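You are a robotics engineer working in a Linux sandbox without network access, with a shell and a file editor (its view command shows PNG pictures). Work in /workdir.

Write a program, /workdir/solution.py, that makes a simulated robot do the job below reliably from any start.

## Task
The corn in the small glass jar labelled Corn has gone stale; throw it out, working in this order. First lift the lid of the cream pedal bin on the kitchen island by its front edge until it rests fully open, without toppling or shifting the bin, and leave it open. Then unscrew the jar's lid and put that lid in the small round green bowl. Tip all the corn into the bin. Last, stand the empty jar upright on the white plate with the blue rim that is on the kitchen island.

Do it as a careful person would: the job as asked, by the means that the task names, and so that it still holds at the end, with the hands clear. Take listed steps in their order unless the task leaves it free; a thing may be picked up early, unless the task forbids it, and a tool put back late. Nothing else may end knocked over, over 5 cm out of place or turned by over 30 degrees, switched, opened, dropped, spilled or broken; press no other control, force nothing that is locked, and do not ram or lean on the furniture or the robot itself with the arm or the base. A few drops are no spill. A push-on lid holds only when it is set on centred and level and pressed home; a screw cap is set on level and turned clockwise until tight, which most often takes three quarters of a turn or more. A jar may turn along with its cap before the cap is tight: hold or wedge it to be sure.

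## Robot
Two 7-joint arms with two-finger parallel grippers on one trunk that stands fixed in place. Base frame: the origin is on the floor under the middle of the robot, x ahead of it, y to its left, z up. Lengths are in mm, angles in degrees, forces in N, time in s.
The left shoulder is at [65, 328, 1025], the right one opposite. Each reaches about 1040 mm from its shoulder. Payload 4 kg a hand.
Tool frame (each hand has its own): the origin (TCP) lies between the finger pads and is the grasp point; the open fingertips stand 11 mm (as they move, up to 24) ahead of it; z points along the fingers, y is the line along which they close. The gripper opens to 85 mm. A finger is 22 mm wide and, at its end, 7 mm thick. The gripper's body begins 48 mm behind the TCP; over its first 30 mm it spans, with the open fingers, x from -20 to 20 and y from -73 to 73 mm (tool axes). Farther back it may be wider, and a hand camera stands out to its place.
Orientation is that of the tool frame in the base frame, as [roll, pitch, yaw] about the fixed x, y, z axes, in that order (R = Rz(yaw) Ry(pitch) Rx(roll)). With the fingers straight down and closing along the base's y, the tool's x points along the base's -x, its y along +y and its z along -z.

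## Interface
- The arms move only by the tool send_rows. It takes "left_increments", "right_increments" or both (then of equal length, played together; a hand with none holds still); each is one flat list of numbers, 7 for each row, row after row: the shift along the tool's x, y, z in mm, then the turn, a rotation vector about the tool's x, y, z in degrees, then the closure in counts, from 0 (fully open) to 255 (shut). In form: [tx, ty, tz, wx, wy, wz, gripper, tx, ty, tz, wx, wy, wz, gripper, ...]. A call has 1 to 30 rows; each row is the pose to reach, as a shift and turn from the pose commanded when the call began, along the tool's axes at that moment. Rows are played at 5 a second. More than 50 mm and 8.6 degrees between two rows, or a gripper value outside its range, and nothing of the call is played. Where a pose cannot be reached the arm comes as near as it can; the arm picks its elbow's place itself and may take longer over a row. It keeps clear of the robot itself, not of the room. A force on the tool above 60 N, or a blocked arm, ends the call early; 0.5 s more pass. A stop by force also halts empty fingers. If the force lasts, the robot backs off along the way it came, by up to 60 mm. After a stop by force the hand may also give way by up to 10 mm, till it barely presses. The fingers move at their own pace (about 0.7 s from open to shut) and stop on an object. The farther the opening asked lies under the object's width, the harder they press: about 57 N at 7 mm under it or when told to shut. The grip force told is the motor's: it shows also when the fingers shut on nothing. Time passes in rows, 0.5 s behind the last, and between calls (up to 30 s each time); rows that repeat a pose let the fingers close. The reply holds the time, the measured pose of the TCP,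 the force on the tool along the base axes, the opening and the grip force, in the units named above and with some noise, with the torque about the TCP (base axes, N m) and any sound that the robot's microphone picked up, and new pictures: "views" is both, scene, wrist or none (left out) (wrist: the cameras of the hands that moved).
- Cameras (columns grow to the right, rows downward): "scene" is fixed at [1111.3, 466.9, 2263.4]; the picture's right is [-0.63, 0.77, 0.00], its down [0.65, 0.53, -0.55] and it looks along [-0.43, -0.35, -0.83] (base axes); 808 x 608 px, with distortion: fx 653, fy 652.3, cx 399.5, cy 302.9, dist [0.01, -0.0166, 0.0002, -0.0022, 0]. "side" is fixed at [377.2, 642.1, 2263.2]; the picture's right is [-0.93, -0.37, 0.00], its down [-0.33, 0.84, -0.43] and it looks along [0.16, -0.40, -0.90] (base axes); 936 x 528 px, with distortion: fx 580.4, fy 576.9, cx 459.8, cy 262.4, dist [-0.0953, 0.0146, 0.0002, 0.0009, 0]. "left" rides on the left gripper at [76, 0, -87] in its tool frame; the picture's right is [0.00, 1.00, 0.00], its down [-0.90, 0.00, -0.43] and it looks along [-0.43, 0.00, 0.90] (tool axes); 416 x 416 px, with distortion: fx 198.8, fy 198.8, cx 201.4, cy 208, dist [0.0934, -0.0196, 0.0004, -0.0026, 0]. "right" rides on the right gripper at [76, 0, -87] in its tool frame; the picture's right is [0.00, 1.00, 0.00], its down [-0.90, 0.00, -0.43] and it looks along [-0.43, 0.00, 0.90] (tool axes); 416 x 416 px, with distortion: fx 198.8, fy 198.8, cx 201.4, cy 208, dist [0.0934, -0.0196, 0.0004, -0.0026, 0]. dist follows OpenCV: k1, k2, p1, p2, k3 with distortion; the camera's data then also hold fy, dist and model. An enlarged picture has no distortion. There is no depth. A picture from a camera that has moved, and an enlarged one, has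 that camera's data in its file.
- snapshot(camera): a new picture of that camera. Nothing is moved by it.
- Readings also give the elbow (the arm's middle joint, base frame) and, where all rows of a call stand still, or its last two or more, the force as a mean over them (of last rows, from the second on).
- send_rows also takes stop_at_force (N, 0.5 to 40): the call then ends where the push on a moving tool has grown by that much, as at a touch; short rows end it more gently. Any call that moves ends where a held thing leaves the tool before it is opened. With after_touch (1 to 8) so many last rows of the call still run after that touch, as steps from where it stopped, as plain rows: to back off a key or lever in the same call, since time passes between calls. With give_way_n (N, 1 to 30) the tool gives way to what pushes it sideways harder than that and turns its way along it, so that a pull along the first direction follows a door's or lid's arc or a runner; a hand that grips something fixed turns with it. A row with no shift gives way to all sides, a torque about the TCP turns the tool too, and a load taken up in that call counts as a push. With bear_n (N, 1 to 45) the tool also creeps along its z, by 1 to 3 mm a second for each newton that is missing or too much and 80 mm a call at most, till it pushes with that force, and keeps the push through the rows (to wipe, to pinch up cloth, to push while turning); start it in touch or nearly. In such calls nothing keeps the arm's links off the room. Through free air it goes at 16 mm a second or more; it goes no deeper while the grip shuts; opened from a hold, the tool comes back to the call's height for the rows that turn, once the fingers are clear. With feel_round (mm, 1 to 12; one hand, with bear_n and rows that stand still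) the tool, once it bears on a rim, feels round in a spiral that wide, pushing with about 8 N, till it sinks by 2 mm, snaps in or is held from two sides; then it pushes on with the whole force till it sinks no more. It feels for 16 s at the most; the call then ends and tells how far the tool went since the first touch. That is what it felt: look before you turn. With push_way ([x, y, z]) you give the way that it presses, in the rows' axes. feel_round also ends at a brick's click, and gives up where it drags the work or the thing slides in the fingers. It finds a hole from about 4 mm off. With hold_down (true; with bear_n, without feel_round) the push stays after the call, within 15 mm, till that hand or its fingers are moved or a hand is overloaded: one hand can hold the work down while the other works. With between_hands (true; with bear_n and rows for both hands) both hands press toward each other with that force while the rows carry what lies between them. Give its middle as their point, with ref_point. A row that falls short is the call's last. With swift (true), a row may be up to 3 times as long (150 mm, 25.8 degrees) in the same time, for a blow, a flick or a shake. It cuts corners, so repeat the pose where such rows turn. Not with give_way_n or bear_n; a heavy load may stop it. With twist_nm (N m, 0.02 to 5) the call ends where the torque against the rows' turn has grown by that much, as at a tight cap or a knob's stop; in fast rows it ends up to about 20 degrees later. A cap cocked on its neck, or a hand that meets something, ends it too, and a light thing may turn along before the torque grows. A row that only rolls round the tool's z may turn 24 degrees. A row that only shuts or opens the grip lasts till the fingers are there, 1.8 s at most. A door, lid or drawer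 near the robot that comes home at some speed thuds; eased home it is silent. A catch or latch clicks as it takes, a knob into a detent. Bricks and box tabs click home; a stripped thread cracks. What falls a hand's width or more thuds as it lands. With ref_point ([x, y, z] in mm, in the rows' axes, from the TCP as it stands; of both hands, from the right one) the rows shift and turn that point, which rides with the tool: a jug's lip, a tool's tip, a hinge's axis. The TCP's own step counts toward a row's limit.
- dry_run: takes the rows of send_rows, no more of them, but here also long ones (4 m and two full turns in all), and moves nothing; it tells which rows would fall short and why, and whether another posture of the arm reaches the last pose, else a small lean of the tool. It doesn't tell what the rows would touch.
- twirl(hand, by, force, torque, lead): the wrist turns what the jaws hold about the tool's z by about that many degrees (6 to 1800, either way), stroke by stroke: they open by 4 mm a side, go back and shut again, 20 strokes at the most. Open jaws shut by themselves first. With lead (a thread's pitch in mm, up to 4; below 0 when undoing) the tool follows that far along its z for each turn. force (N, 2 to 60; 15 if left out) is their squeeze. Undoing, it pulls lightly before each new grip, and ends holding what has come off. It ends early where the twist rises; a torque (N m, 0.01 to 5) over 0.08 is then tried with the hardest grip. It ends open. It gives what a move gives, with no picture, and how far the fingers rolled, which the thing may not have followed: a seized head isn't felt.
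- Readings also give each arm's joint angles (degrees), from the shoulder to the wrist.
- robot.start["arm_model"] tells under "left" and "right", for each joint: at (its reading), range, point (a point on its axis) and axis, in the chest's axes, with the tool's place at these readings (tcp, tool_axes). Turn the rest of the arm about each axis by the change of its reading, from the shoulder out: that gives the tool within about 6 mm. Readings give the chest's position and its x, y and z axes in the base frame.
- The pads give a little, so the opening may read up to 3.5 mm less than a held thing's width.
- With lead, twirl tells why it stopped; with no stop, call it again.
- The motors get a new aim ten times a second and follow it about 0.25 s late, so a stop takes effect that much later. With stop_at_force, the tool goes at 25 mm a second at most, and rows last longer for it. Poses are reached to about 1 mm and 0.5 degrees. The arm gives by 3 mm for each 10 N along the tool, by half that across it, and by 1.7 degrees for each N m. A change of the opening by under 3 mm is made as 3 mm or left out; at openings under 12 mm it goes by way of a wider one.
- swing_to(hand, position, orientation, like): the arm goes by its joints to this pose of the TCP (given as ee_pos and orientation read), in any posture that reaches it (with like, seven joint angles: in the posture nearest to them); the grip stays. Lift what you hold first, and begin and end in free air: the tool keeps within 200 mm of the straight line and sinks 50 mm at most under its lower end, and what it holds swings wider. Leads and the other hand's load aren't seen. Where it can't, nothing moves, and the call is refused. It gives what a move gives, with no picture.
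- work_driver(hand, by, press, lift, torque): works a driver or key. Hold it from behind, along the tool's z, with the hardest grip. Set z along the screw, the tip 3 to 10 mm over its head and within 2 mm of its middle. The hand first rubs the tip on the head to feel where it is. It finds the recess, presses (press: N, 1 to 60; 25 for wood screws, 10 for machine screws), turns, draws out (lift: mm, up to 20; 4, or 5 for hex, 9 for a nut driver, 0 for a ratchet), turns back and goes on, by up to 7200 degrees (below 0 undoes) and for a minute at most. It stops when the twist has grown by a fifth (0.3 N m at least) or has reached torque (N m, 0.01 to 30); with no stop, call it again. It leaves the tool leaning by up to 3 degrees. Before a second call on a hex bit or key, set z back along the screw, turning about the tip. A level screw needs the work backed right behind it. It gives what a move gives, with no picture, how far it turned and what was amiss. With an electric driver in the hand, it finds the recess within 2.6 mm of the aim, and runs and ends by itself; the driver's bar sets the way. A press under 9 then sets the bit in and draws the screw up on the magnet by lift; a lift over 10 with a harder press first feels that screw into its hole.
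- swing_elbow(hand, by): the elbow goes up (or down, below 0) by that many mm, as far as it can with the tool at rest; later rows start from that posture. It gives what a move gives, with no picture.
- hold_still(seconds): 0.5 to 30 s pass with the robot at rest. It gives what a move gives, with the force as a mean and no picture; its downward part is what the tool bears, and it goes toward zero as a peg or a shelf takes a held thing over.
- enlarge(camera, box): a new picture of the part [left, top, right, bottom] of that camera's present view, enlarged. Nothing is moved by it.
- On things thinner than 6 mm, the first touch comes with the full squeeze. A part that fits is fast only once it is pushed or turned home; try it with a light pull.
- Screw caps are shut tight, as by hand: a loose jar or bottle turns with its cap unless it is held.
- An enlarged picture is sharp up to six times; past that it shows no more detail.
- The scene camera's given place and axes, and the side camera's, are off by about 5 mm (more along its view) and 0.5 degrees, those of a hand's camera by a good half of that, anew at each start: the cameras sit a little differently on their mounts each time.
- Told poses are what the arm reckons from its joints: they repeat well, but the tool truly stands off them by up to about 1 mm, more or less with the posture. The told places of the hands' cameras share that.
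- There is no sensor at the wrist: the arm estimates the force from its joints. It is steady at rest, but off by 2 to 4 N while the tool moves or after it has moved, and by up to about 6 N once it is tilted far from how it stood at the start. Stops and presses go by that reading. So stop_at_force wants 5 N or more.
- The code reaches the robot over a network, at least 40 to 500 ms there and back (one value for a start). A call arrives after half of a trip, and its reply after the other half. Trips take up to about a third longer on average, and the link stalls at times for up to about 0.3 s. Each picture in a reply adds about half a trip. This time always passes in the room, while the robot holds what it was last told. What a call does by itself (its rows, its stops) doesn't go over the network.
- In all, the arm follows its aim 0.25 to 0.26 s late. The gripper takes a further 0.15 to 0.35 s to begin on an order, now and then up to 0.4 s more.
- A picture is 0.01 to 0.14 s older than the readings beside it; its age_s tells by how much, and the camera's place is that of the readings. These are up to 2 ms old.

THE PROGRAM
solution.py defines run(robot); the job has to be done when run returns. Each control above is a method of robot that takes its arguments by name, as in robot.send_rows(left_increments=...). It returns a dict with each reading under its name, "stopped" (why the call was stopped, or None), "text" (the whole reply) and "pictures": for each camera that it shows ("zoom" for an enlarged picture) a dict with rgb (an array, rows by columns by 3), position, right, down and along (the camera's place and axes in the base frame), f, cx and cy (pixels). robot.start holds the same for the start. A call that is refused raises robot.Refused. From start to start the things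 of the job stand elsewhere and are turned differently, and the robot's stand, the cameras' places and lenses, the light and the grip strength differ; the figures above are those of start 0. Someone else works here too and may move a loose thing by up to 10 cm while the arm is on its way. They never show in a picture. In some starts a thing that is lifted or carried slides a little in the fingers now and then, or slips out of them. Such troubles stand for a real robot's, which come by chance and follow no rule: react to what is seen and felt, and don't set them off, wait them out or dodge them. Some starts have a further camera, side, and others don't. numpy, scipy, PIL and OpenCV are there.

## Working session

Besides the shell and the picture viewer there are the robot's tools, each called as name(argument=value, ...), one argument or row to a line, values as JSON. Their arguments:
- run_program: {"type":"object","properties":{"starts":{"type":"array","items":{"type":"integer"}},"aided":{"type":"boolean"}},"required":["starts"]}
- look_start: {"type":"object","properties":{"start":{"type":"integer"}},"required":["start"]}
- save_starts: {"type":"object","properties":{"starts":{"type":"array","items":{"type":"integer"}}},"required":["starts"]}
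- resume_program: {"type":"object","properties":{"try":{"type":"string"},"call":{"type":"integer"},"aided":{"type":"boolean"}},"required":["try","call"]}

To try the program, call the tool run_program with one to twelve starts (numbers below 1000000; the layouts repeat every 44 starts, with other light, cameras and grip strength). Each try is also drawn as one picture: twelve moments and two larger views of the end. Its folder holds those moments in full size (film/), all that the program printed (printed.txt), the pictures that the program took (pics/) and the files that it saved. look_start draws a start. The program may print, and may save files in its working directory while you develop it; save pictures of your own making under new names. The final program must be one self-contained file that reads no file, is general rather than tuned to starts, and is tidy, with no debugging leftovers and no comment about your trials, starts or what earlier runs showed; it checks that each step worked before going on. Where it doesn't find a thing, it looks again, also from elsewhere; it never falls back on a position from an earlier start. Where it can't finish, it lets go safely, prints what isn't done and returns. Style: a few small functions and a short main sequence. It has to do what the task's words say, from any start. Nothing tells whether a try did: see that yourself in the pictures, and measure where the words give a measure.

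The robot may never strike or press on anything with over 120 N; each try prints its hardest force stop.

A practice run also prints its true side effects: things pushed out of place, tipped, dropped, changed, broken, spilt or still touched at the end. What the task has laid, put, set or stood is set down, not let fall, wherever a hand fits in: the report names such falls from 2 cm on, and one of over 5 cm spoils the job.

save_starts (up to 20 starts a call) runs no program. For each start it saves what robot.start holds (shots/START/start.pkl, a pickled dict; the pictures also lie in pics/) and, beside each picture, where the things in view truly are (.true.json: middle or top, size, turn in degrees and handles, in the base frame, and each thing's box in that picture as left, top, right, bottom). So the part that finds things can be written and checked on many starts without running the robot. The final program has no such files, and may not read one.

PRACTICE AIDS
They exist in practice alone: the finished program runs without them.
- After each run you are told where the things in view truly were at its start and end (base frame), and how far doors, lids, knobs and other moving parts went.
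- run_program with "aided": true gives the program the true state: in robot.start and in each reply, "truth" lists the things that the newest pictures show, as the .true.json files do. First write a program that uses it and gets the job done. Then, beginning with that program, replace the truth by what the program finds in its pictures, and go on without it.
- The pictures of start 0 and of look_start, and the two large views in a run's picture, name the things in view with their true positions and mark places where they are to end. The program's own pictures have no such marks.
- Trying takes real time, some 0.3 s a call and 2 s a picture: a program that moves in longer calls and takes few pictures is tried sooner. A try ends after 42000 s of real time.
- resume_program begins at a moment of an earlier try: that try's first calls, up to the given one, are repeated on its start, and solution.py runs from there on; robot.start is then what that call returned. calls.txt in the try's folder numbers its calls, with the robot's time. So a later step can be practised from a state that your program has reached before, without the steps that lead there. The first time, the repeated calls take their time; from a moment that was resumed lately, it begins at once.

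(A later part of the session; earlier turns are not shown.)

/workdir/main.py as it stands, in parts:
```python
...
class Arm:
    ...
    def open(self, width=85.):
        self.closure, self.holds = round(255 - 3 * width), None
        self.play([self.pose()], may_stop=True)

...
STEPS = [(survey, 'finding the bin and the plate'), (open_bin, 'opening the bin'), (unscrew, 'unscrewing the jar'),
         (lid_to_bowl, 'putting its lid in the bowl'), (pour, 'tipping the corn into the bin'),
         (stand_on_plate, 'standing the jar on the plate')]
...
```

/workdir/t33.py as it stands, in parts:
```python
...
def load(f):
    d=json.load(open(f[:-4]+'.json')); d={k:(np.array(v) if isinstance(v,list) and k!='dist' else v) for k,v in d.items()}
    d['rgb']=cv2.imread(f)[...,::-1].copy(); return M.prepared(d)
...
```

run_program(
  starts=[143,133,142,154,155,23],
  aided=true,
)

```text
start 143: the program ran to its end; ended at 163 s after 88 calls; force stops 0; side effects: none; picture: runs/029_start143/film.png
truly, at the start (base frame, mm): pedal bin lid middle [699.0, 247.0, 1303.0], turned to -0.0 degrees (shut 0.0, open 94.0); corn storage jar middle [689.0, 640.0, 999.0], turned -55.0 degrees; enamel bowl middle [523.0, 382.0, 961.0], turned 37.0 degrees; pedal bin middle [700.0, 247.0, 1112.0], turned -45.0 degrees; plate middle [983.0, -98.0, 949.0], turned 32.0 degrees; pedal middle [594.0, 141.0, 979.0], turned to -0.0 degrees (shut 0.0, open 6.0); lid middle [700.0, 516.0, 1052.0], turned -55.0 degrees; red peas storage jar middle [700.0, 516.0, 999.0], turned -55.0 degrees; lid middle [689.0, 640.0, 1052.0], turned -55.0 degrees
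truly, at the end (base frame, mm): pedal bin lid middle [805.0, 352.0, 1414.0], turned to 94.0 degrees (shut 0.0, open 94.0); corn storage jar middle [981.0, -97.0, 1003.0], turned -151.0 degrees; enamel bowl middle [524.0, 382.0, 961.0], turned 38.0 degrees; pedal bin middle [700.0, 247.0, 1112.0], turned -45.0 degrees; plate middle [983.0, -98.0, 949.0], turned 32.0 degrees; lid middle [524.0, 382.0, 953.0], turned -145.0 degrees; lid middle [700.0, 516.0, 1052.0], turned -55.0 degrees; pedal middle [594.0, 141.0, 979.0], turned to -0.0 degrees (shut 0.0, open 6.0); nutmeg grater middle [1075.0, 141.0, 948.0], turned 143.0 degrees; red peas storage jar middle [700.0, 516.0, 999.0], turned -55.0 degrees
truly, parts that move: pedal bin lid turns from 0 (shut) to 94 (open) degrees: -0 at the start, -0 to 94 on the way, 94 at the end; pedal turns from 0 (shut) to 6 (open) degrees: -0 at the start, -0 to -0 on the way, -0 at the end

start 133: the program ran to its end; ended at 178 s after 99 calls; force stops 0; side effects: none; picture: runs/029_start133/film.png
truly, at the start (base frame, mm): pedal bin lid middle [699.0, 176.0, 1303.0], turned to -0.0 degrees (shut 0.0, open 94.0); corn storage jar middle [689.0, 569.0, 999.0], turned -55.0 degrees; enamel bowl middle [523.0, 375.0, 961.0], turned -34.0 degrees; pedal bin middle [700.0, 177.0, 1112.0], turned -45.0 degrees; plate middle [963.0, -119.0, 949.0], turned 66.0 degrees; lid middle [700.0, 445.0, 1052.0], turned -55.0 degrees; red peas storage jar middle [700.0, 445.0, 999.0], turned -55.0 degrees; pedal middle [594.0, 71.0, 979.0], turned to -0.0 degrees (shut 0.0, open 6.0); lid middle [689.0, 569.0, 1052.0], turned -55.0 degrees
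truly, at the end (base frame, mm): pedal bin lid middle [805.0, 281.0, 1414.0], turned to 94.0 degrees (shut 0.0, open 94.0); corn storage jar middle [966.0, -115.0, 1003.0], turned -152.0 degrees; enamel bowl middle [523.0, 376.0, 961.0], turned -34.0 degrees; pedal bin middle [700.0, 177.0, 1112.0], turned -45.0 degrees; plate middle [963.0, -119.0, 949.0], turned 67.0 degrees; lid middle [523.0, 376.0, 953.0], turned -140.0 degrees; pedal middle [594.0, 71.0, 979.0], turned to -0.0 degrees (shut 0.0, open 6.0); nutmeg grater middle [1075.0, 71.0, 948.0], turned 143.0 degrees; lid middle [700.0, 445.0, 1052.0], turned -55.0 degrees; red peas storage jar middle [700.0, 445.0, 999.0], turned -55.0 degrees; wooden mortar middle [940.0, 233.0, 993.0], turned 135.0 degrees
truly, parts that move: pedal bin lid turns from 0 (shut) to 94 (open) degrees: -0 at the start, -0 to 94 on the way, 94 at the end; pedal turns from 0 (shut) to 6 (open) degrees: -0 at the start, -0 to -0 on the way, -0 at the end

start 142: the program ran to its end; ended at 180 s after 90 calls; force stops 0; side effects: none; picture: runs/029_start142/film.png
truly, at the start (base frame, mm): pedal bin lid middle [664.0, 282.0, 1303.0], turned to -0.0 degrees (shut 0.0, open 94.0); corn storage jar middle [654.0, 675.0, 999.0], turned -55.0 degrees; enamel bowl middle [459.0, 467.0, 961.0], turned 52.0 degrees; pedal bin middle [665.0, 283.0, 1112.0], turned -45.0 degrees; plate middle [937.0, -36.0, 949.0], turned -118.0 degrees; pedal middle [559.0, 177.0, 979.0], turned to -0.0 degrees (shut 0.0, open 6.0); lid middle [665.0, 552.0, 1052.0], turned -55.0 degrees; red peas storage jar middle [665.0, 552.0, 999.0], turned -55.0 degrees; lid middle [654.0, 675.0, 1052.0], turned -55.0 degrees
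truly, at the end (base frame, mm): pedal bin lid middle [769.0, 387.0, 1414.0], turned to 94.0 degrees (shut 0.0, open 94.0); corn storage jar middle [935.0, -36.0, 1003.0], turned -147.0 degrees; enamel bowl middle [459.0, 467.0, 961.0], turned 52.0 degrees; pedal bin middle [665.0, 283.0, 1112.0], turned -45.0 degrees; plate middle [937.0, -36.0, 949.0], turned -118.0 degrees; lid middle [460.0, 467.0, 953.0], turned -167.0 degrees; lid middle [665.0, 552.0, 1052.0], turned -55.0 degrees; pedal middle [559.0, 177.0, 979.0], turned to -0.0 degrees (shut 0.0, open 6.0); red peas storage jar middle [665.0, 552.0, 999.0], turned -55.0 degrees; nutmeg grater middle [1039.0, 177.0, 948.0], turned 143.0 degrees; wooden mortar middle [905.0, 339.0, 993.0], turned 135.0 degrees
truly, parts that move: pedal bin lid turns from 0 (shut) to 94 (open) degrees: -0 at the start, -0 to 94 on the way, 94 at the end; pedal turns from 0 (shut) to 6 (open) degrees: -0 at the start, -0 to -0 on the way, -0 at the end; left island drawer slides from 0 (shut) to 343 (open) mm: 0 at the start, 0 to 0 on the way, 0 at the end

start 154: the program ran to its end; ended at 184 s after 99 calls; force stops 0; side effects: none; picture: runs/029_start154/film.png
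truly, at the start (base frame, mm): pedal bin lid middle [664.0, -71.0, 1303.0], turned to -0.0 degrees (shut 0.0, open 94.0); corn storage jar middle [663.0, 338.0, 999.0], turned -138.0 degrees; enamel bowl middle [493.0, 101.0, 961.0], turned 67.0 degrees; pedal bin middle [665.0, -71.0, 1112.0], turned -45.0 degrees; plate middle [908.0, -362.0, 949.0], turned -61.0 degrees; pedal middle [559.0, -177.0, 979.0], turned to -0.0 degrees (shut 0.0, open 6.0); lid middle [663.0, 338.0, 1052.0], turned -138.0 degrees; lid middle [665.0, 198.0, 1052.0], turned -55.0 degrees; red peas storage jar middle [665.0, 198.0, 999.0], turned -55.0 degrees
truly, at the end (base frame, mm): pedal bin lid middle [769.0, 34.0, 1414.0], turned to 94.0 degrees (shut 0.0, open 94.0); corn storage jar middle [906.0, -356.0, 1003.0], turned 133.0 degrees; enamel bowl middle [493.0, 100.0, 961.0], turned 67.0 degrees; pedal bin middle [665.0, -71.0, 1112.0], turned -45.0 degrees; plate middle [908.0, -362.0, 949.0], turned -61.0 degrees; pedal middle [559.0, -177.0, 979.0], turned to -0.0 degrees (shut 0.0, open 6.0); nutmeg grater middle [1039.0, -177.0, 948.0], turned 143.0 degrees; wooden mortar middle [905.0, -14.0, 993.0], turned 135.0 degrees; lid middle [665.0, 198.0, 1052.0], turned -55.0 degrees; lid middle [493.0, 100.0, 953.0], turned 146.0 degrees; red peas storage jar middle [665.0, 198.0, 999.0], turned -55.0 degrees
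truly, parts that move: pedal bin lid turns from 0 (shut) to 94 (open) degrees: -0 at the start, -0 to 94 on the way, 94 at the end; pedal turns from 0 (shut) to 6 (open) degrees: -0 at the start, -0 to -0 on the way, -0 at the end

start 155: the program ran to its end; ended at 161 s after 92 calls; force stops 0; side effects: none; picture: runs/029_start155/film.png
truly, at the start (base frame, mm): pedal bin lid middle [664.0, 70.0, 1303.0], turned to -0.0 degrees (shut 0.0, open 94.0); corn storage jar middle [586.0, 400.0, 999.0], turned -40.0 degrees; enamel bowl middle [472.0, 220.0, 961.0], turned -165.0 degrees; pedal bin middle [665.0, 71.0, 1112.0], turned -45.0 degrees; plate middle [966.0, -245.0, 949.0], turned -85.0 degrees; lid middle [586.0, 400.0, 1052.0], turned -40.0 degrees; lid middle [665.0, 339.0, 1052.0], turned -55.0 degrees; red peas storage jar middle [665.0, 339.0, 999.0], turned -55.0 degrees; pedal middle [559.0, -35.0, 979.0], turned to -0.0 degrees (shut 0.0, open 6.0); pestle middle [775.0, 299.0, 961.0], turned -135.0 degrees
truly, at the end (base frame, mm): pedal bin lid middle [769.0, 175.0, 1414.0], turned to 94.0 degrees (shut 0.0, open 94.0); corn storage jar middle [966.0, -247.0, 1003.0], turned -130.0 degrees; enamel bowl middle [473.0, 220.0, 961.0], turned -165.0 degrees; pedal bin middle [665.0, 71.0, 1112.0], turned -45.0 degrees; plate middle [966.0, -245.0, 949.0], turned -85.0 degrees; lid middle [474.0, 219.0, 953.0], turned -113.0 degrees; nutmeg grater middle [1039.0, -35.0, 948.0], turned 143.0 degrees; lid middle [665.0, 339.0, 1052.0], turned -55.0 degrees; pedal middle [559.0, -35.0, 979.0], turned to -0.0 degrees (shut 0.0, open 6.0); red peas storage jar middle [665.0, 339.0, 999.0], turned -55.0 degrees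; wooden mortar middle [905.0, 127.0, 993.0], turned 135.0 degrees; nutmeg middle [1160.0, 0.0, 950.0], turned 135.0 degrees
truly, parts that move: pedal bin lid turns from 0 (shut) to 94 (open) degrees: -0 at the start, -0 to 94 on the way, 94 at the end; pedal turns from 0 (shut) to 6 (open) degrees: -0 at the start, -0 to -0 on the way, -0 at the end; left island drawer slides from 0 (shut) to 343 (open) mm: 0 at the start, 0 to 0 on the way, 0 at the end

start 23: the program ran to its end; ended at 182 s after 90 calls; force stops 0; side effects: none; picture: runs/029_start23/film.png
truly, at the start (base frame, mm): pedal bin lid middle [664.0, 70.0, 1303.0], turned to -0.0 degrees (shut 0.0, open 94.0); corn storage jar middle [586.0, 400.0, 999.0], turned -40.0 degrees; enamel bowl middle [472.0, 220.0, 961.0], turned -165.0 degrees; pedal bin middle [665.0, 71.0, 1112.0], turned -45.0 degrees; plate middle [966.0, -245.0, 949.0], turned -85.0 degrees; lid middle [586.0, 400.0, 1052.0], turned -40.0 degrees; lid middle [665.0, 339.0, 1052.0], turned -55.0 degrees; red peas storage jar middle [665.0, 339.0, 999.0], turned -55.0 degrees; pedal middle [559.0, -35.0, 979.0], turned to -0.0 degrees (shut 0.0, open 6.0); pestle middle [775.0, 299.0, 961.0], turned -135.0 degrees
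truly, at the end (base frame, mm): pedal bin lid middle [769.0, 175.0, 1414.0], turned to 94.0 degrees (shut 0.0, open 94.0); corn storage jar middle [981.0, -245.0, 1003.0], turned -130.0 degrees; enamel bowl middle [473.0, 219.0, 961.0], turned -165.0 degrees; pedal bin middle [665.0, 71.0, 1112.0], turned -45.0 degrees; plate middle [966.0, -245.0, 949.0], turned -85.0 degrees; lid middle [473.0, 219.0, 953.0], turned -111.0 degrees; nutmeg grater middle [1039.0, -35.0, 948.0], turned 143.0 degrees; lid middle [665.0, 339.0, 1052.0], turned -55.0 degrees; pedal middle [559.0, -35.0, 979.0], turned to -0.0 degrees (shut 0.0, open 6.0); red peas storage jar middle [665.0, 339.0, 999.0], turned -55.0 degrees; wooden mortar middle [905.0, 127.0, 993.0], turned 135.0 degrees; nutmeg middle [1160.0, 0.0, 950.0], turned 135.0 degrees
truly, parts that move: pedal bin lid turns from 0 (shut) to 94 (open) degrees: -0 at the start, -0 to 94 on the way, 94 at the end; pedal turns from 0 (shut) to 6 (open) degrees: -0 at the start, -0 to -0 on the way, -0 at the end
```

```bash
cd /workdir; cp final_v4.py solution.py; for d in runs/029*; do echo "== $d"; grep -E "WAY|find_peas|fetch_jar/(shift|move)|left the tool" $d/dev.txt | sed 's/unscrew.take_jar.fetch_jar.//; s/cam \[[^]]*\] -> //' | cut -c1-135; done
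```

```text
== runs/029_start133
25 move 45.4 l [634.4, 544.7, 1165.7] op 85.1 q [121, -44, 87, 64, 63, 87, 147] 
     SEE find_peas_jar [697.8 444.2 940. ] err [-2.2 -0.8  0. ] score [1.26] 0.06s
     WAY 135.0 gap 92.5
34 shift/move 55.8 l [689.4, 566.8, 1194.0] op 63.7 q [134, -47, 93, 42, 68, 93, 158] 
35 move 60.2 l [380.2, 329.9, 1129.4] op 63.7 q [93, -46, 38, 113, 45, 83, 139] 
== runs/029_start142
25 move 48.7 l [600.4, 641.5, 1163.9] op 84.8 q [112, -49, 80, 66, 71, 89, 144] 
     SEE find_peas_jar [665.8 550.4 940. ] err [ 0.8 -1.6  0. ] score [1.43] 0.06s
     WAY 60 gap 95.6
34 shift/move 60.2 l [656.2, 673.7, 1119.6] op 64.3 q [118, -54, 86, 60, 76, 84, 147] 
35 move 64.8 l [378.8, 330.7, 1129.1] op 64.3 q [93, -47, 36, 115, 47, 84, 136] 
== runs/029_start143
23 move 43.8 l [633.6, 609.8, 1160.1] op 85.3 q [115, -46, 86, 68, 68, 82, 145] 
     SEE find_peas_jar [698.5 515.4 940. ] err [-1.5 -0.6  0. ] score [1.31] 0.06s
     WAY 60 gap 91.3
32 shift/move 53.7 l [691.5, 639.4, 1119.1] op 64.0 q [122, -52, 92, 59, 73, 79, 148] 
33 move 58.1 l [380.0, 329.8, 1129.2] op 64.0 q [89, -46, 35, 116, 46, 79, 138] 
== runs/029_start154
25 move 49.0 l [608.6, 335.6, 1168.4] op 84.8 q [-12, 15, -16, 72, 6, 69, 175] 
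     SEE find_peas_jar [664.2 198.6 940. ] err [-0.8  0.6  0. ] score [1.57] 0.06s
     WAY 60 gap 97.7
34 shift/move 59.5 l [663.2, 338.0, 1118.4] op 64.3 q [-11, 23, -16, 70, 9, 63, 174] 
35 move 64.4 l [380.3, 329.3, 1129.0] op 64.3 q [-99, 33, -133, 108, 33, 73, 157] 
== runs/029_start155
25 move 46.6 l [536.0, 393.2, 1166.9] op 85.2 q [111, -35, 73, 86, 50, 84, 140] 
     SEE find_peas_jar [664. 340. 940.] err [-1.  1.  0.] score [1.11] 0.06s
     WAY 60 gap 96.2
34 shift/move 56.0 l [587.6, 399.1, 1119.8] op 63.6 q [120, -40, 83, 86, 56, 79, 139] 
35 move 59.0 l [379.6, 331.5, 1128.4] op 63.6 q [95, -45, 40, 111, 44, 86, 141] 
== runs/029_start23
25 move 52.3 l [540.9, 395.7, 1167.6] op 85.1 q [112, -35, 74, 85, 51, 84, 141] 
     SEE find_peas_jar [667.2 341.6 940. ] err [2.2 2.6 0. ] score [1.25] 0.06s
     WAY 60 gap 98.0
34 shift/move 64.2 l [589.9, 400.7, 1119.7] op 63.6 q [120, -40, 83, 86, 56, 79, 139] 
35 move 67.2 l [378.4, 330.4, 1128.9] op 63.6 q [94, -44, 40, 111, 44, 85, 141] 
```

```bash
cd /workdir; for s in 23 133 154; do echo "== $s"; grep -A60 "stand_on_plate" runs/029_start$s/dev.txt | grep -E "SEE|lower" | sed 's/cam \[[^]]*\] -> //; s/stand_on_plate.//' | cut -c1-125; done; python3 - <<'E'
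import json
L=json.load(open('runs/029_start23/log.json'))
for i,e in enumerate(L):
    if 'stand_on_plate' not in e['stack'] or e['name']=='snapshot': continue
    t=e.get('truth') or []; t=t['things'] if isinstance(t,dict) else t
    j=next((x for x in t if x['name']=='corn storage jar'),None)
    print(i+1,e['stack'][-2],e['right_ee_pos'],j and (j['centre'],j['tilt']))
E
```

```text
== 23
     SEE find_open_jar [ 835.  -249.2 1318.7] err [-3.  -0.2  4.7] score [1.44] 0.04s
     SEE find_plate [ 967.3 -243.5  940. ] err [1.3 1.5 0. ] score [2.43] 0.04s
     SEE find_plate [ 968.6 -246.3  940. ] err [ 2.6 -1.3  0. ] score [1.49] 0.04s
     SEE find_plate [ 965.1 -242.   940. ] err [-0.9  3.   0. ] score [0.72] 0.04s
84 set_down_jar/lower/shift/move 173.2 r [983.4, -244.4, 1013.6] op 72.9 q [-7, 64, -27, 65, -3, -34, 26] stopped in row 11 (
     SEE find_open_jar [ 982.3 -244.4  944. ] err [1.3 0.6 0. ] score [1.51] 0.01s
     SEE find_plate [ 963.3 -243.   940. ] err [-2.7  2.   0. ] score [2.43] 0.04s
== 133
     SEE find_open_jar [ 837.4 -156.6 1318.9] err [-1.6 -0.6  1.9] score [1.64] 0.03s
     SEE find_plate [ 966.3 -121.2  940. ] err [ 3.3 -2.2  0. ] score [1.81] 0.04s
     SEE find_plate [ 963.1 -116.2  940. ] err [0.1 2.8 0. ] score [1.61] 0.04s
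     SEE find_plate [ 959.6 -120.7  940. ] err [-3.4 -1.7  0. ] score [0.43] 0.04s
     SEE find_plate [ 965.6 -118.2  940. ] err [2.6 0.8 0. ] score [1.73] 0.08s
     SEE find_plate [ 965.8 -119.2  940. ] err [ 2.8 -0.2  0. ] score [1.75] 0.04s
     SEE find_plate [ 962.8 -116.   940. ] err [-0.2  3.   0. ] score [1.55] 0.04s
     SEE find_plate [ 960.3 -120.   940. ] err [-2.7 -1.   0. ] score [0.45] 0.03s
93 set_down_jar/lower/shift/move 170.3 r [975.9, -112.2, 1012.5] op 72.9 q [22, 64, 19, 62, 2, -32, -18] stopped in row 12 (r
     SEE find_open_jar [ 968.  -115.2  944. ] err [ 2.  -0.2  0. ] score [1.58] 0.01s
     SEE find_plate [ 964.3 -118.2  940. ] err [1.3 0.8 0. ] score [2.39] 0.04s
== 154
     SEE find_open_jar [ 782.5 -364.  1319.4] err [-0.5 -0.   0.4] score [1.54] 0.04s
     SEE find_plate [ 908.7 -359.6  940. ] err [0.7 2.4 0. ] score [1.58] 0.04s
     SEE find_plate [ 909.9 -359.1  940. ] err [1.9 2.9 0. ] score [1.67] 0.04s
     SEE find_plate [ 909.7 -364.3  940. ] err [ 1.7 -2.3  0. ] score [0.33] 0.04s
     SEE find_plate [ 906.9 -360.6  940. ] err [-1.1  1.4  0. ] score [2.06] 0.08s
     SEE find_plate [ 906.7 -357.6  940. ] err [-1.3  4.4  0. ] score [2.07] 0.03s
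     SEE find_plate [ 906.7 -356.3  940. ] err [-1.3  5.7  0. ] score [1.62] 0.03s
     SEE find_plate [ 906.2 -363.6  940. ] err [-1.8 -1.6  0. ] score [0.35] 0.03s
93 set_down_jar/lower/shift/move 176.8 r [918.0, -356.3, 1012.2] op 72.8 q [-12, 56, -18, 84, -2, -45, 16] stopped in row 12 
     SEE find_open_jar [ 906.  -354.4  944. ] err [0.  1.6 0. ] score [1.34] 0.01s
     SEE find_plate [ 905.9 -355.8  940. ] err [-2.1  6.2  0. ] score [2.25] 0.04s
76 stand_on_plate [844.7, -247.7, 1382.8] ([839.0, -249.0, 1376.0], 4)
78 close_in [772.0, -256.4, 1078.6] ([766.0, -257.0, 1069.0], 4)
80 close_in [879.1, -252.1, 1049.4] ([873.0, -253.0, 1040.0], 3)
82 close_in [982.7, -244.6, 1043.2] ([977.0, -245.0, 1034.0], 3)
84 shift [983.4, -244.4, 1013.6] ([978.0, -245.0, 1005.0], 3)
85 back_off [983.4, -244.4, 1013.6] ([981.0, -245.0, 1003.0], 0)
86 back_off [834.0, -258.9, 1119.3] ([981.0, -245.0, 1003.0], 0)
87 views [834.3, -258.7, 1119.4] ([981.0, -245.0, 1003.0], 0)
89 views [834.3, -258.7, 1119.5] ([981.0, -245.0, 1003.0], 0)
```

```bash
cd /workdir; cp main.py solution.py; cp main.py final_v5.py; wc -l solution.py; grep -c "truth\|_say" solution.py
```

```text
774 solution.py
0
```

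run_program(
  starts=[158,159,160,161,163,164,165,166,171,173,176,177],
)

```text
start 158: the program ran to its end; ended at 187 s after 90 calls; force stops 0; side effects: none; picture: runs/030_start158/film.png
truly, at the start (base frame, mm): pedal bin lid middle [664.0, -1.0, 1303.0], turned to -0.0 degrees (shut 0.0, open 94.0); corn storage jar middle [654.0, 392.0, 999.0], turned -55.0 degrees; enamel bowl middle [499.0, 161.0, 961.0], turned -50.0 degrees; pedal bin middle [665.0, 0.0, 1112.0], turned -45.0 degrees; plate middle [961.0, -323.0, 949.0], turned -74.0 degrees; lid middle [654.0, 392.0, 1052.0], turned -55.0 degrees; lid middle [665.0, 269.0, 1052.0], turned -55.0 degrees; red peas storage jar middle [665.0, 269.0, 999.0], turned -55.0 degrees; pedal middle [559.0, -106.0, 979.0], turned to -0.0 degrees (shut 0.0, open 6.0)
truly, at the end (base frame, mm): pedal bin lid middle [769.0, 105.0, 1414.0], turned to 94.0 degrees (shut 0.0, open 94.0); corn storage jar middle [962.0, -324.0, 1003.0], turned -151.0 degrees; enamel bowl middle [499.0, 160.0, 961.0], turned -49.0 degrees; pedal bin middle [665.0, 0.0, 1112.0], turned -45.0 degrees; plate middle [961.0, -323.0, 949.0], turned -74.0 degrees; nutmeg grater middle [1039.0, -106.0, 948.0], turned 143.0 degrees; pedal middle [559.0, -106.0, 979.0], turned to -0.0 degrees (shut 0.0, open 6.0); lid middle [500.0, 160.0, 953.0], turned -126.0 degrees; lid middle [665.0, 269.0, 1052.0], turned -55.0 degrees; wooden mortar middle [905.0, 57.0, 993.0], turned 135.0 degrees; red peas storage jar middle [665.0, 269.0, 999.0], turned -55.0 degrees
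truly, parts that move: pedal bin lid turns from 0 (shut) to 94 (open) degrees: -0 at the start, -0 to 94 on the way, 94 at the end; pedal turns from 0 (shut) to 6 (open) degrees: -0 at the start, -0 to -0 on the way, -0 at the end

start 159: the program ran to its end; ended at 170 s after 90 calls; force stops 0; side effects: none; picture: runs/030_start159/film.png
truly, at the start (base frame, mm): pedal bin lid middle [664.0, -1.0, 1303.0], turned to -0.0 degrees (shut 0.0, open 94.0); corn storage jar middle [628.0, 371.0, 999.0], turned -41.0 degrees; enamel bowl middle [468.0, 208.0, 961.0], turned -55.0 degrees; pedal bin middle [665.0, 0.0, 1112.0], turned -45.0 degrees; plate middle [963.0, -300.0, 949.0], turned -67.0 degrees; lid middle [628.0, 371.0, 1052.0], turned -41.0 degrees; lid middle [665.0, 269.0, 1052.0], turned -55.0 degrees; red peas storage jar middle [665.0, 269.0, 999.0], turned -55.0 degrees; pedal middle [559.0, -106.0, 979.0], turned to -0.0 degrees (shut 0.0, open 6.0)
truly, at the end (base frame, mm): pedal bin lid middle [769.0, 105.0, 1414.0], turned to 94.0 degrees (shut 0.0, open 94.0); corn storage jar middle [962.0, -299.0, 1003.0], turned -133.0 degrees; enamel bowl middle [467.0, 207.0, 961.0], turned -55.0 degrees; pedal bin middle [665.0, 0.0, 1112.0], turned -45.0 degrees; plate middle [963.0, -300.0, 949.0], turned -68.0 degrees; nutmeg grater middle [1039.0, -106.0, 948.0], turned 143.0 degrees; lid middle [468.0, 206.0, 953.0], turned -111.0 degrees; pedal middle [559.0, -106.0, 979.0], turned to -0.0 degrees (shut 0.0, open 6.0); wooden mortar middle [905.0, 57.0, 993.0], turned 135.0 degrees; lid middle [665.0, 269.0, 1052.0], turned -55.0 degrees; red peas storage jar middle [665.0, 269.0, 999.0], turned -55.0 degrees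; nutmeg middle [1160.0, -71.0, 950.0], turned 135.0 degrees; cocoa ball middle [1103.0, 0.0, 956.0], turned 135.0 degrees
truly, parts that move: pedal bin lid turns from 0 (shut) to 94 (open) degrees: -0 at the start, -0 to 94 on the way, 94 at the end; pedal turns from 0 (shut) to 6 (open) degrees: -0 at the start, -0 to -0 on the way, -0 at the end

start 160: the program ran to its end; ended at 160 s after 92 calls; force stops 0; side effects: none; picture: runs/030_start160/film.png
truly, at the start (base frame, mm): pedal bin lid middle [664.0, -1.0, 1303.0], turned to -0.0 degrees (shut 0.0, open 94.0); corn storage jar middle [654.0, 392.0, 999.0], turned -55.0 degrees; enamel bowl middle [483.0, 196.0, 961.0], turned 143.0 degrees; pedal bin middle [665.0, 0.0, 1112.0], turned -45.0 degrees; plate middle [945.0, -259.0, 949.0], turned -49.0 degrees; lid middle [654.0, 392.0, 1052.0], turned -55.0 degrees; lid middle [665.0, 269.0, 1052.0], turned -55.0 degrees; red peas storage jar middle [665.0, 269.0, 999.0], turned -55.0 degrees; pedal middle [559.0, -106.0, 979.0], turned to -0.0 degrees (shut 0.0, open 6.0)
truly, at the end (base frame, mm): pedal bin lid middle [769.0, 105.0, 1414.0], turned to 94.0 degrees (shut 0.0, open 94.0); corn storage jar middle [940.0, -259.0, 1003.0], turned -146.0 degrees; enamel bowl middle [483.0, 196.0, 961.0], turned 142.0 degrees; pedal bin middle [665.0, 0.0, 1112.0], turned -45.0 degrees; plate middle [945.0, -259.0, 949.0], turned -49.0 degrees; pedal middle [559.0, -106.0, 979.0], turned to -0.0 degrees (shut 0.0, open 6.0); nutmeg grater middle [1039.0, -106.0, 948.0], turned 143.0 degrees; lid middle [484.0, 194.0, 953.0], turned -126.0 degrees; wooden mortar middle [905.0, 57.0, 993.0], turned 135.0 degrees;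 lid middle [665.0, 269.0, 1052.0], turned -55.0 degrees; red peas storage jar middle [665.0, 269.0, 999.0], turned -55.0 degrees; cocoa ball middle [1103.0, 0.0, 956.0], turned 135.0 degrees; nutmeg middle [1160.0, -71.0, 950.0], turned 135.0 degrees
truly, parts that move: pedal bin lid turns from 0 (shut) to 94 (open) degrees: -0 at the start, -0 to 94 on the way, 94 at the end; pedal turns from 0 (shut) to 6 (open) degrees: -0 at the start, -0 to -0 on the way, -0 at the end

start 161: the program ran to its end; ended at 171 s after 90 calls; force stops 0; side effects: none; picture: runs/030_start161/film.png
truly, at the start (base frame, mm): pedal bin lid middle [664.0, 211.0, 1303.0], turned to -0.0 degrees (shut 0.0, open 94.0); corn storage jar middle [654.0, 605.0, 999.0], turned -55.0 degrees; enamel bowl middle [482.0, 394.0, 961.0], turned 148.0 degrees; pedal bin middle [665.0, 212.0, 1112.0], turned -45.0 degrees; plate middle [942.0, -127.0, 949.0], turned -112.0 degrees; pedal middle [559.0, 106.0, 979.0], turned to -0.0 degrees (shut 0.0, open 6.0); lid middle [665.0, 481.0, 1052.0], turned -55.0 degrees; red peas storage jar middle [665.0, 481.0, 999.0], turned -55.0 degrees; lid middle [654.0, 605.0, 1052.0], turned -55.0 degrees
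truly, at the end (base frame, mm): pedal bin lid middle [769.0, 317.0, 1414.0], turned to 94.0 degrees (shut 0.0, open 94.0); corn storage jar middle [940.0, -126.0, 1003.0], turned -152.0 degrees; enamel bowl middle [483.0, 394.0, 961.0], turned 148.0 degrees; pedal bin middle [665.0, 212.0, 1112.0], turned -45.0 degrees; plate middle [942.0, -127.0, 949.0], turned -112.0 degrees; lid middle [483.0, 394.0, 953.0], turned -146.0 degrees; lid middle [665.0, 481.0, 1052.0], turned -55.0 degrees; red peas storage jar middle [665.0, 481.0, 999.0], turned -55.0 degrees; pedal middle [559.0, 106.0, 979.0], turned to -0.0 degrees (shut 0.0, open 6.0); nutmeg grater middle [1039.0, 106.0, 948.0], turned 143.0 degrees
truly, parts that move: pedal bin lid turns from 0 (shut) to 94 (open) degrees: -0 at the start, -0 to 94 on the way, 94 at the end; pedal turns from 0 (shut) to 6 (open) degrees: -0 at the start, -0 to -0 on the way, -0 at the end

start 163: the program ran to its end; ended at 174 s after 90 calls; force stops 0; side effects: none; picture: runs/030_start163/film.png
truly, at the start (base frame, mm): pedal bin lid middle [632.0, 231.0, 1303.0], turned to -0.0 degrees (shut 0.0, open 94.0); corn storage jar middle [654.0, 605.0, 999.0], turned -55.0 degrees; enamel bowl middle [427.0, 371.0, 961.0], turned 153.0 degrees; pedal bin middle [633.0, 231.0, 1112.0], turned -47.0 degrees; plate middle [867.0, -55.0, 949.0], turned -32.0 degrees; pedal middle [523.0, 129.0, 979.0], turned to -0.0 degrees (shut 0.0, open 6.0); lid middle [665.0, 481.0, 1052.0], turned -55.0 degrees; red peas storage jar middle [665.0, 481.0, 999.0], turned -55.0 degrees; lid middle [654.0, 605.0, 1052.0], turned -55.0 degrees
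truly, at the end (base frame, mm): pedal bin lid middle [741.0, 332.0, 1414.0], turned to 94.0 degrees (shut 0.0, open 94.0); corn storage jar middle [863.0, -57.0, 1003.0], turned -146.0 degrees; enamel bowl middle [428.0, 371.0, 961.0], turned 153.0 degrees; pedal bin middle [633.0, 231.0, 1112.0], turned -47.0 degrees; plate middle [867.0, -55.0, 949.0], turned -32.0 degrees; lid middle [428.0, 372.0, 953.0], turned -140.0 degrees; pedal middle [523.0, 129.0, 979.0], turned to -0.0 degrees (shut 0.0, open 6.0); lid middle [665.0, 481.0, 1052.0], turned -55.0 degrees; red peas storage jar middle [665.0, 481.0, 999.0], turned -55.0 degrees; nutmeg grater middle [1039.0, 106.0, 948.0], turned 143.0 degrees; wooden mortar middle [905.0, 269.0, 993.0], turned 135.0 degrees
truly, parts that move: pedal bin lid turns from 0 (shut) to 94 (open) degrees: -0 at the start, -0 to 94 on the way, 94 at the end; pedal turns from 0 (shut) to 6 (open) degrees: -0 at the start, -0 to -0 on the way, -0 at the end

start 164: the program ran to its end; ended at 157 s after 96 calls; force stops 0; side effects: none; picture: runs/030_start164/film.png
truly, at the start (base frame, mm): pedal bin lid middle [629.0, 247.0, 1303.0], turned to -0.0 degrees (shut 0.0, open 94.0); corn storage jar middle [619.0, 640.0, 999.0], turned -55.0 degrees; enamel bowl middle [385.0, 384.0, 961.0], turned -152.0 degrees; pedal bin middle [629.0, 247.0, 1112.0], turned -45.0 degrees; plate middle [861.0, -23.0, 949.0], turned -63.0 degrees; pedal middle [523.0, 141.0, 979.0], turned to -0.0 degrees (shut 0.0, open 6.0); lid middle [629.0, 516.0, 1052.0], turned -55.0 degrees; red peas storage jar middle [629.0, 516.0, 999.0], turned -55.0 degrees; lid middle [619.0, 640.0, 1052.0], turned -55.0 degrees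; pestle middle [740.0, 476.0, 961.0], turned -135.0 degrees
truly, at the end (base frame, mm): pedal bin lid middle [734.0, 352.0, 1414.0], turned to 94.0 degrees (shut 0.0, open 94.0); corn storage jar middle [862.0, -23.0, 1003.0], turned -153.0 degrees; enamel bowl middle [385.0, 384.0, 961.0], turned -152.0 degrees; pedal bin middle [629.0, 247.0, 1112.0], turned -45.0 degrees; plate middle [861.0, -23.0, 949.0], turned -63.0 degrees; lid middle [386.0, 384.0, 953.0], turned -149.0 degrees; lid middle [629.0, 516.0, 1052.0], turned -55.0 degrees; pedal middle [523.0, 141.0, 979.0], turned to -0.0 degrees (shut 0.0, open 6.0); red peas storage jar middle [629.0, 516.0, 999.0], turned -55.0 degrees; nutmeg grater middle [1004.0, 141.0, 948.0], turned 143.0 degrees; wooden mortar middle [870.0, 304.0, 993.0], turned 135.0 degrees
truly, parts that move: pedal bin lid turns from 0 (shut) to 94 (open) degrees: -0 at the start, -0 to 94 on the way, 94 at the end; pedal turns from 0 (shut) to 6 (open) degrees: -0 at the start, -0 to -0 on the way, -0 at the end

start 165: the program ran to its end; ended at 166 s after 95 calls; force stops 0; side effects: none; picture: runs/030_start165/film.png
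truly, at the start (base frame, mm): pedal bin lid middle [735.0, 211.0, 1303.0], turned to -0.0 degrees (shut 0.0, open 94.0); corn storage jar middle [725.0, 605.0, 999.0], turned -55.0 degrees; enamel bowl middle [583.0, 365.0, 961.0], turned -128.0 degrees; pedal bin middle [735.0, 212.0, 1112.0], turned -45.0 degrees; plate middle [965.0, -90.0, 949.0], turned 118.0 degrees; pedal middle [629.0, 106.0, 979.0], turned to -0.0 degrees (shut 0.0, open 6.0); lid middle [735.0, 481.0, 1052.0], turned -55.0 degrees; red peas storage jar middle [735.0, 481.0, 999.0], turned -55.0 degrees; lid middle [725.0, 605.0, 1052.0], turned -55.0 degrees
truly, at the end (base frame, mm): pedal bin lid middle [840.0, 317.0, 1414.0], turned to 94.0 degrees (shut 0.0, open 94.0); corn storage jar middle [957.0, -87.0, 1003.0], turned -150.0 degrees; enamel bowl middle [583.0, 365.0, 961.0], turned -128.0 degrees; pedal bin middle [735.0, 212.0, 1112.0], turned -45.0 degrees; plate middle [965.0, -90.0, 949.0], turned 119.0 degrees; pedal middle [629.0, 106.0, 979.0], turned to -0.0 degrees (shut 0.0, open 6.0); lid middle [584.0, 364.0, 953.0], turned -142.0 degrees; nutmeg grater middle [1110.0, 106.0, 948.0], turned 143.0 degrees; lid middle [735.0, 481.0, 1052.0], turned -55.0 degrees; red peas storage jar middle [735.0, 481.0, 999.0], turned -55.0 degrees; wooden mortar middle [976.0, 269.0, 993.0], turned 135.0 degrees
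truly, parts that move: pedal bin lid turns from 0 (shut) to 94 (open) degrees: -0 at the start, -0 to 94 on the way, 94 at the end; pedal turns from 0 (shut) to 6 (open) degrees: -0 at the start, -0 to -0 on the way, -0 at the end

start 166: the program ran to its end; ended at 156 s after 90 calls; force stops 0; side effects: none; picture: runs/030_start166/film.png
truly, at the start (base frame, mm): pedal bin lid middle [664.0, -1.0, 1303.0], turned to -0.0 degrees (shut 0.0, open 94.0); corn storage jar middle [654.0, 392.0, 999.0], turned -55.0 degrees; enamel bowl middle [544.0, 188.0, 961.0], turned 142.0 degrees; pedal bin middle [665.0, 0.0, 1112.0], turned -45.0 degrees; plate middle [930.0, -268.0, 949.0], turned 79.0 degrees; lid middle [654.0, 392.0, 1052.0], turned -55.0 degrees; lid middle [665.0, 269.0, 1052.0], turned -55.0 degrees; red peas storage jar middle [665.0, 269.0, 999.0], turned -55.0 degrees; pedal middle [559.0, -106.0, 979.0], turned to -0.0 degrees (shut 0.0, open 6.0)
truly, at the end (base frame, mm): pedal bin lid middle [769.0, 105.0, 1414.0], turned to 94.0 degrees (shut 0.0, open 94.0); corn storage jar middle [932.0, -266.0, 1003.0], turned -141.0 degrees; enamel bowl middle [545.0, 188.0, 961.0], turned 141.0 degrees; pedal bin middle [665.0, 0.0, 1112.0], turned -45.0 degrees; plate middle [930.0, -268.0, 949.0], turned 79.0 degrees; pedal middle [559.0, -106.0, 979.0], turned to -0.0 degrees (shut 0.0, open 6.0); nutmeg grater middle [1039.0, -106.0, 948.0], turned 143.0 degrees; wooden mortar middle [905.0, 57.0, 993.0], turned 135.0 degrees; lid middle [545.0, 187.0, 953.0], turned -131.0 degrees; lid middle [665.0, 269.0, 1052.0], turned -55.0 degrees; red peas storage jar middle [665.0, 269.0, 999.0], turned -55.0 degrees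; cocoa ball middle [1103.0, 0.0, 956.0], turned 135.0 degrees
truly, parts that move: pedal bin lid turns from 0 (shut) to 94 (open) degrees: -0 at the start, -0 to 94 on the way, 94 at the end; pedal turns from 0 (shut) to 6 (open) degrees: -0 at the start, -0 to -0 on the way, -0 at the end

start 171: the program ran to its end; ended at 171 s after 90 calls; force stops 0; side effects: none; picture: runs/030_start171/film.png
truly, at the start (base frame, mm): pedal bin lid middle [664.0, -1.0, 1303.0], turned to -0.0 degrees (shut 0.0, open 94.0); corn storage jar middle [654.0, 392.0, 999.0], turned -55.0 degrees; enamel bowl middle [460.0, 120.0, 961.0], turned -114.0 degrees; pedal bin middle [665.0, 0.0, 1112.0], turned -45.0 degrees; plate middle [976.0, -272.0, 949.0], turned -138.0 degrees; lid middle [654.0, 392.0, 1052.0], turned -55.0 degrees; lid middle [665.0, 269.0, 1052.0], turned -55.0 degrees; red peas storage jar middle [665.0, 269.0, 999.0], turned -55.0 degrees; pedal middle [559.0, -106.0, 979.0], turned to -0.0 degrees (shut 0.0, open 6.0)
truly, at the end (base frame, mm): pedal bin lid middle [769.0, 105.0, 1414.0], turned to 94.0 degrees (shut 0.0, open 94.0); corn storage jar middle [975.0, -273.0, 1003.0], turned -148.0 degrees; enamel bowl middle [462.0, 120.0, 961.0], turned -113.0 degrees; pedal bin middle [665.0, 0.0, 1112.0], turned -45.0 degrees; plate middle [976.0, -272.0, 949.0], turned -138.0 degrees; nutmeg grater middle [1039.0, -106.0, 948.0], turned 143.0 degrees; pedal middle [559.0, -106.0, 979.0], turned to -0.0 degrees (shut 0.0, open 6.0); wooden mortar middle [905.0, 57.0, 993.0], turned 135.0 degrees; lid middle [665.0, 269.0, 1052.0], turned -55.0 degrees; lid middle [463.0, 119.0, 953.0], turned -127.0 degrees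; red peas storage jar middle [665.0, 269.0, 999.0], turned -55.0 degrees; cocoa ball middle [1103.0, 0.0, 956.0], turned 135.0 degrees; nutmeg middle [1160.0, -71.0, 950.0], turned 135.0 degrees
truly, parts that move: pedal bin lid turns from 0 (shut) to 94 (open) degrees: -0 at the start, -0 to 94 on the way, 94 at the end; pedal turns from 0 (shut) to 6 (open) degrees: -0 at the start, -0 to -0 on the way, -0 at the end

start 173: the program ran to its end; ended at 184 s after 88 calls; force stops 0; side effects: none; picture: runs/030_start173/film.png
truly, at the start (base frame, mm): pedal bin lid middle [664.0, 211.0, 1303.0], turned to -0.0 degrees (shut 0.0, open 94.0); corn storage jar middle [654.0, 605.0, 999.0], turned -55.0 degrees; enamel bowl middle [530.0, 431.0, 961.0], turned -138.0 degrees; pedal bin middle [665.0, 212.0, 1112.0], turned -45.0 degrees; plate middle [928.0, -81.0, 949.0], turned 172.0 degrees; pedal middle [559.0, 106.0, 979.0], turned to -0.0 degrees (shut 0.0, open 6.0); lid middle [665.0, 481.0, 1052.0], turned -55.0 degrees; red peas storage jar middle [665.0, 481.0, 999.0], turned -55.0 degrees; lid middle [654.0, 605.0, 1052.0], turned -55.0 degrees
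truly, at the end (base frame, mm): pedal bin lid middle [769.0, 317.0, 1414.0], turned to 94.0 degrees (shut 0.0, open 94.0); corn storage jar middle [926.0, -78.0, 1003.0], turned -149.0 degrees; enamel bowl middle [529.0, 430.0, 961.0], turned -137.0 degrees; pedal bin middle [665.0, 212.0, 1112.0], turned -45.0 degrees; plate middle [928.0, -81.0, 949.0], turned 172.0 degrees; lid middle [529.0, 430.0, 953.0], turned -144.0 degrees; pedal middle [559.0, 106.0, 979.0], turned to -0.0 degrees (shut 0.0, open 6.0); lid middle [665.0, 481.0, 1052.0], turned -55.0 degrees; red peas storage jar middle [665.0, 481.0, 999.0], turned -55.0 degrees; nutmeg grater middle [1039.0, 106.0, 948.0], turned 143.0 degrees; wooden mortar middle [905.0, 269.0, 993.0], turned 135.0 degrees
truly, parts that move: pedal bin lid turns from 0 (shut) to 94 (open) degrees: -0 at the start, -0 to 94 on the way, 94 at the end; pedal turns from 0 (shut) to 6 (open) degrees: -0 at the start, -0 to -0 on the way, -0 at the end

start 176: the program ran to its end; ended at 159 s after 90 calls; force stops 0; side effects: none; picture: runs/030_start176/film.png
truly, at the start (base frame, mm): pedal bin lid middle [664.0, 211.0, 1303.0], turned to -0.0 degrees (shut 0.0, open 94.0); corn storage jar middle [593.0, 549.0, 999.0], turned -41.0 degrees; enamel bowl middle [435.0, 388.0, 961.0], turned 150.0 degrees; pedal bin middle [665.0, 212.0, 1112.0], turned -45.0 degrees; plate middle [997.0, -126.0, 949.0], turned 174.0 degrees; lid middle [593.0, 549.0, 1052.0], turned -41.0 degrees; pedal middle [559.0, 106.0, 979.0], turned to -0.0 degrees (shut 0.0, open 6.0); lid middle [665.0, 481.0, 1052.0], turned -55.0 degrees; red peas storage jar middle [665.0, 481.0, 999.0], turned -55.0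 degrees
truly, at the end (base frame, mm): pedal bin lid middle [769.0, 317.0, 1414.0], turned to 94.0 degrees (shut 0.0, open 94.0); corn storage jar middle [992.0, -126.0, 1003.0], turned -142.0 degrees; enamel bowl middle [436.0, 389.0, 961.0], turned 150.0 degrees; pedal bin middle [665.0, 212.0, 1112.0], turned -45.0 degrees; plate middle [997.0, -126.0, 949.0], turned 174.0 degrees; lid middle [436.0, 390.0, 953.0], turned -129.0 degrees; lid middle [665.0, 481.0, 1052.0], turned -55.0 degrees; nutmeg grater middle [1039.0, 106.0, 948.0], turned 143.0 degrees; red peas storage jar middle [665.0, 481.0, 999.0], turned -55.0 degrees; pedal middle [559.0, 106.0, 979.0], turned to -0.0 degrees (shut 0.0, open 6.0); wooden mortar middle [905.0, 269.0, 993.0], turned 135.0 degrees
truly, parts that move: pedal bin lid turns from 0 (shut) to 94 (open) degrees: -0 at the start, -0 to 94 on the way, 94 at the end; pedal turns from 0 (shut) to 6 (open) degrees: -0 at the start, -0 to -0 on the way, -0 at the end

start 177: the program ran to its end; ended at 172 s after 90 calls; force stops 0; side effects: none; picture: runs/030_start177/film.png
truly, at the start (base frame, mm): pedal bin lid middle [699.0, 176.0, 1303.0], turned to -0.0 degrees (shut 0.0, open 94.0); corn storage jar middle [689.0, 569.0, 999.0], turned -55.0 degrees; enamel bowl middle [523.0, 375.0, 961.0], turned -34.0 degrees; pedal bin middle [700.0, 177.0, 1112.0], turned -45.0 degrees; plate middle [963.0, -119.0, 949.0], turned 66.0 degrees; lid middle [700.0, 445.0, 1052.0], turned -55.0 degrees; red peas storage jar middle [700.0, 445.0, 999.0], turned -55.0 degrees; pedal middle [594.0, 71.0, 979.0], turned to -0.0 degrees (shut 0.0, open 6.0); lid middle [689.0, 569.0, 1052.0], turned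 -55.0 degrees
truly, at the end (base frame, mm): pedal bin lid middle [805.0, 281.0, 1414.0], turned to 94.0 degrees (shut 0.0, open 94.0); corn storage jar middle [963.0, -122.0, 1003.0], turned -153.0 degrees; enamel bowl middle [522.0, 375.0, 961.0], turned -34.0 degrees; pedal bin middle [700.0, 177.0, 1112.0], turned -45.0 degrees; plate middle [963.0, -119.0, 949.0], turned 67.0 degrees; lid middle [523.0, 375.0, 953.0], turned -141.0 degrees; pedal middle [594.0, 71.0, 979.0], turned to -0.0 degrees (shut 0.0, open 6.0); nutmeg grater middle [1075.0, 71.0, 948.0], turned 143.0 degrees; lid middle [700.0, 445.0, 1052.0], turned -55.0 degrees; red peas storage jar middle [700.0, 445.0, 999.0], turned -55.0 degrees; wooden mortar middle [940.0, 233.0, 993.0], turned 135.0 degrees
truly, parts that move: pedal bin lid turns from 0 (shut) to 94 (open) degrees: -0 at the start, -0 to 94 on the way, 94 at the end; pedal turns from 0 (shut) to 6 (open) degrees: -0 at the start, -0 to -0 on the way, -0 at the end
```

```bash
cd /workdir; cat runs/030*/printed.txt; for s in 160 164 165; do echo "$s: $(awk 'NR>=23 && NR<=48{printf "%s:%.1f ", substr($4,1,2), $2-p} {p=$2}' runs/030_start$s/calls.txt)"; done; cat main.py dev.py > solution.py; cat >> solution.py <<'E'

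STEPS[2:] = [(take_jar, 'taking the jar')]
E
```

```text
160: se:0.8 sn:0.1 se:2.2 sn:0.1 se:0.8 sn:0.1 se:1.4 sn:0.1 se:3.1 sn:0.0 se:2.2 se:1.4 se:3.4 sn:0.0 se:1.6 se:3.4 se:1.7 se:1.3 se:1.0 se:1.4 sn:0.0 sn:0.2 se:2.5 tw:12.5 se:0.8 se:2.4 
164: se:1.9 sn:0.0 se:1.3 sw:8.6 se:0.8 sn:0.0 se:2.0 sn:0.1 se:0.9 sn:0.0 se:0.9 sn:0.1 se:1.2 sn:0.1 se:3.0 sn:0.1 se:1.9 se:1.4 se:3.9 sn:0.1 se:1.4 se:3.4 se:1.6 se:1.2 se:0.9 se:1.4 
165: se:0.7 sn:0.1 se:2.4 sn:0.1 se:0.8 sn:0.1 se:1.6 sn:0.1 se:3.0 sn:0.1 se:2.0 se:1.3 se:4.4 sn:0.1 se:2.2 se:3.3 se:1.9 se:1.2 se:0.9 se:1.7 sn:0.1 sn:0.1 se:2.5 tw:12.5 se:0.8 se:2.3 
```

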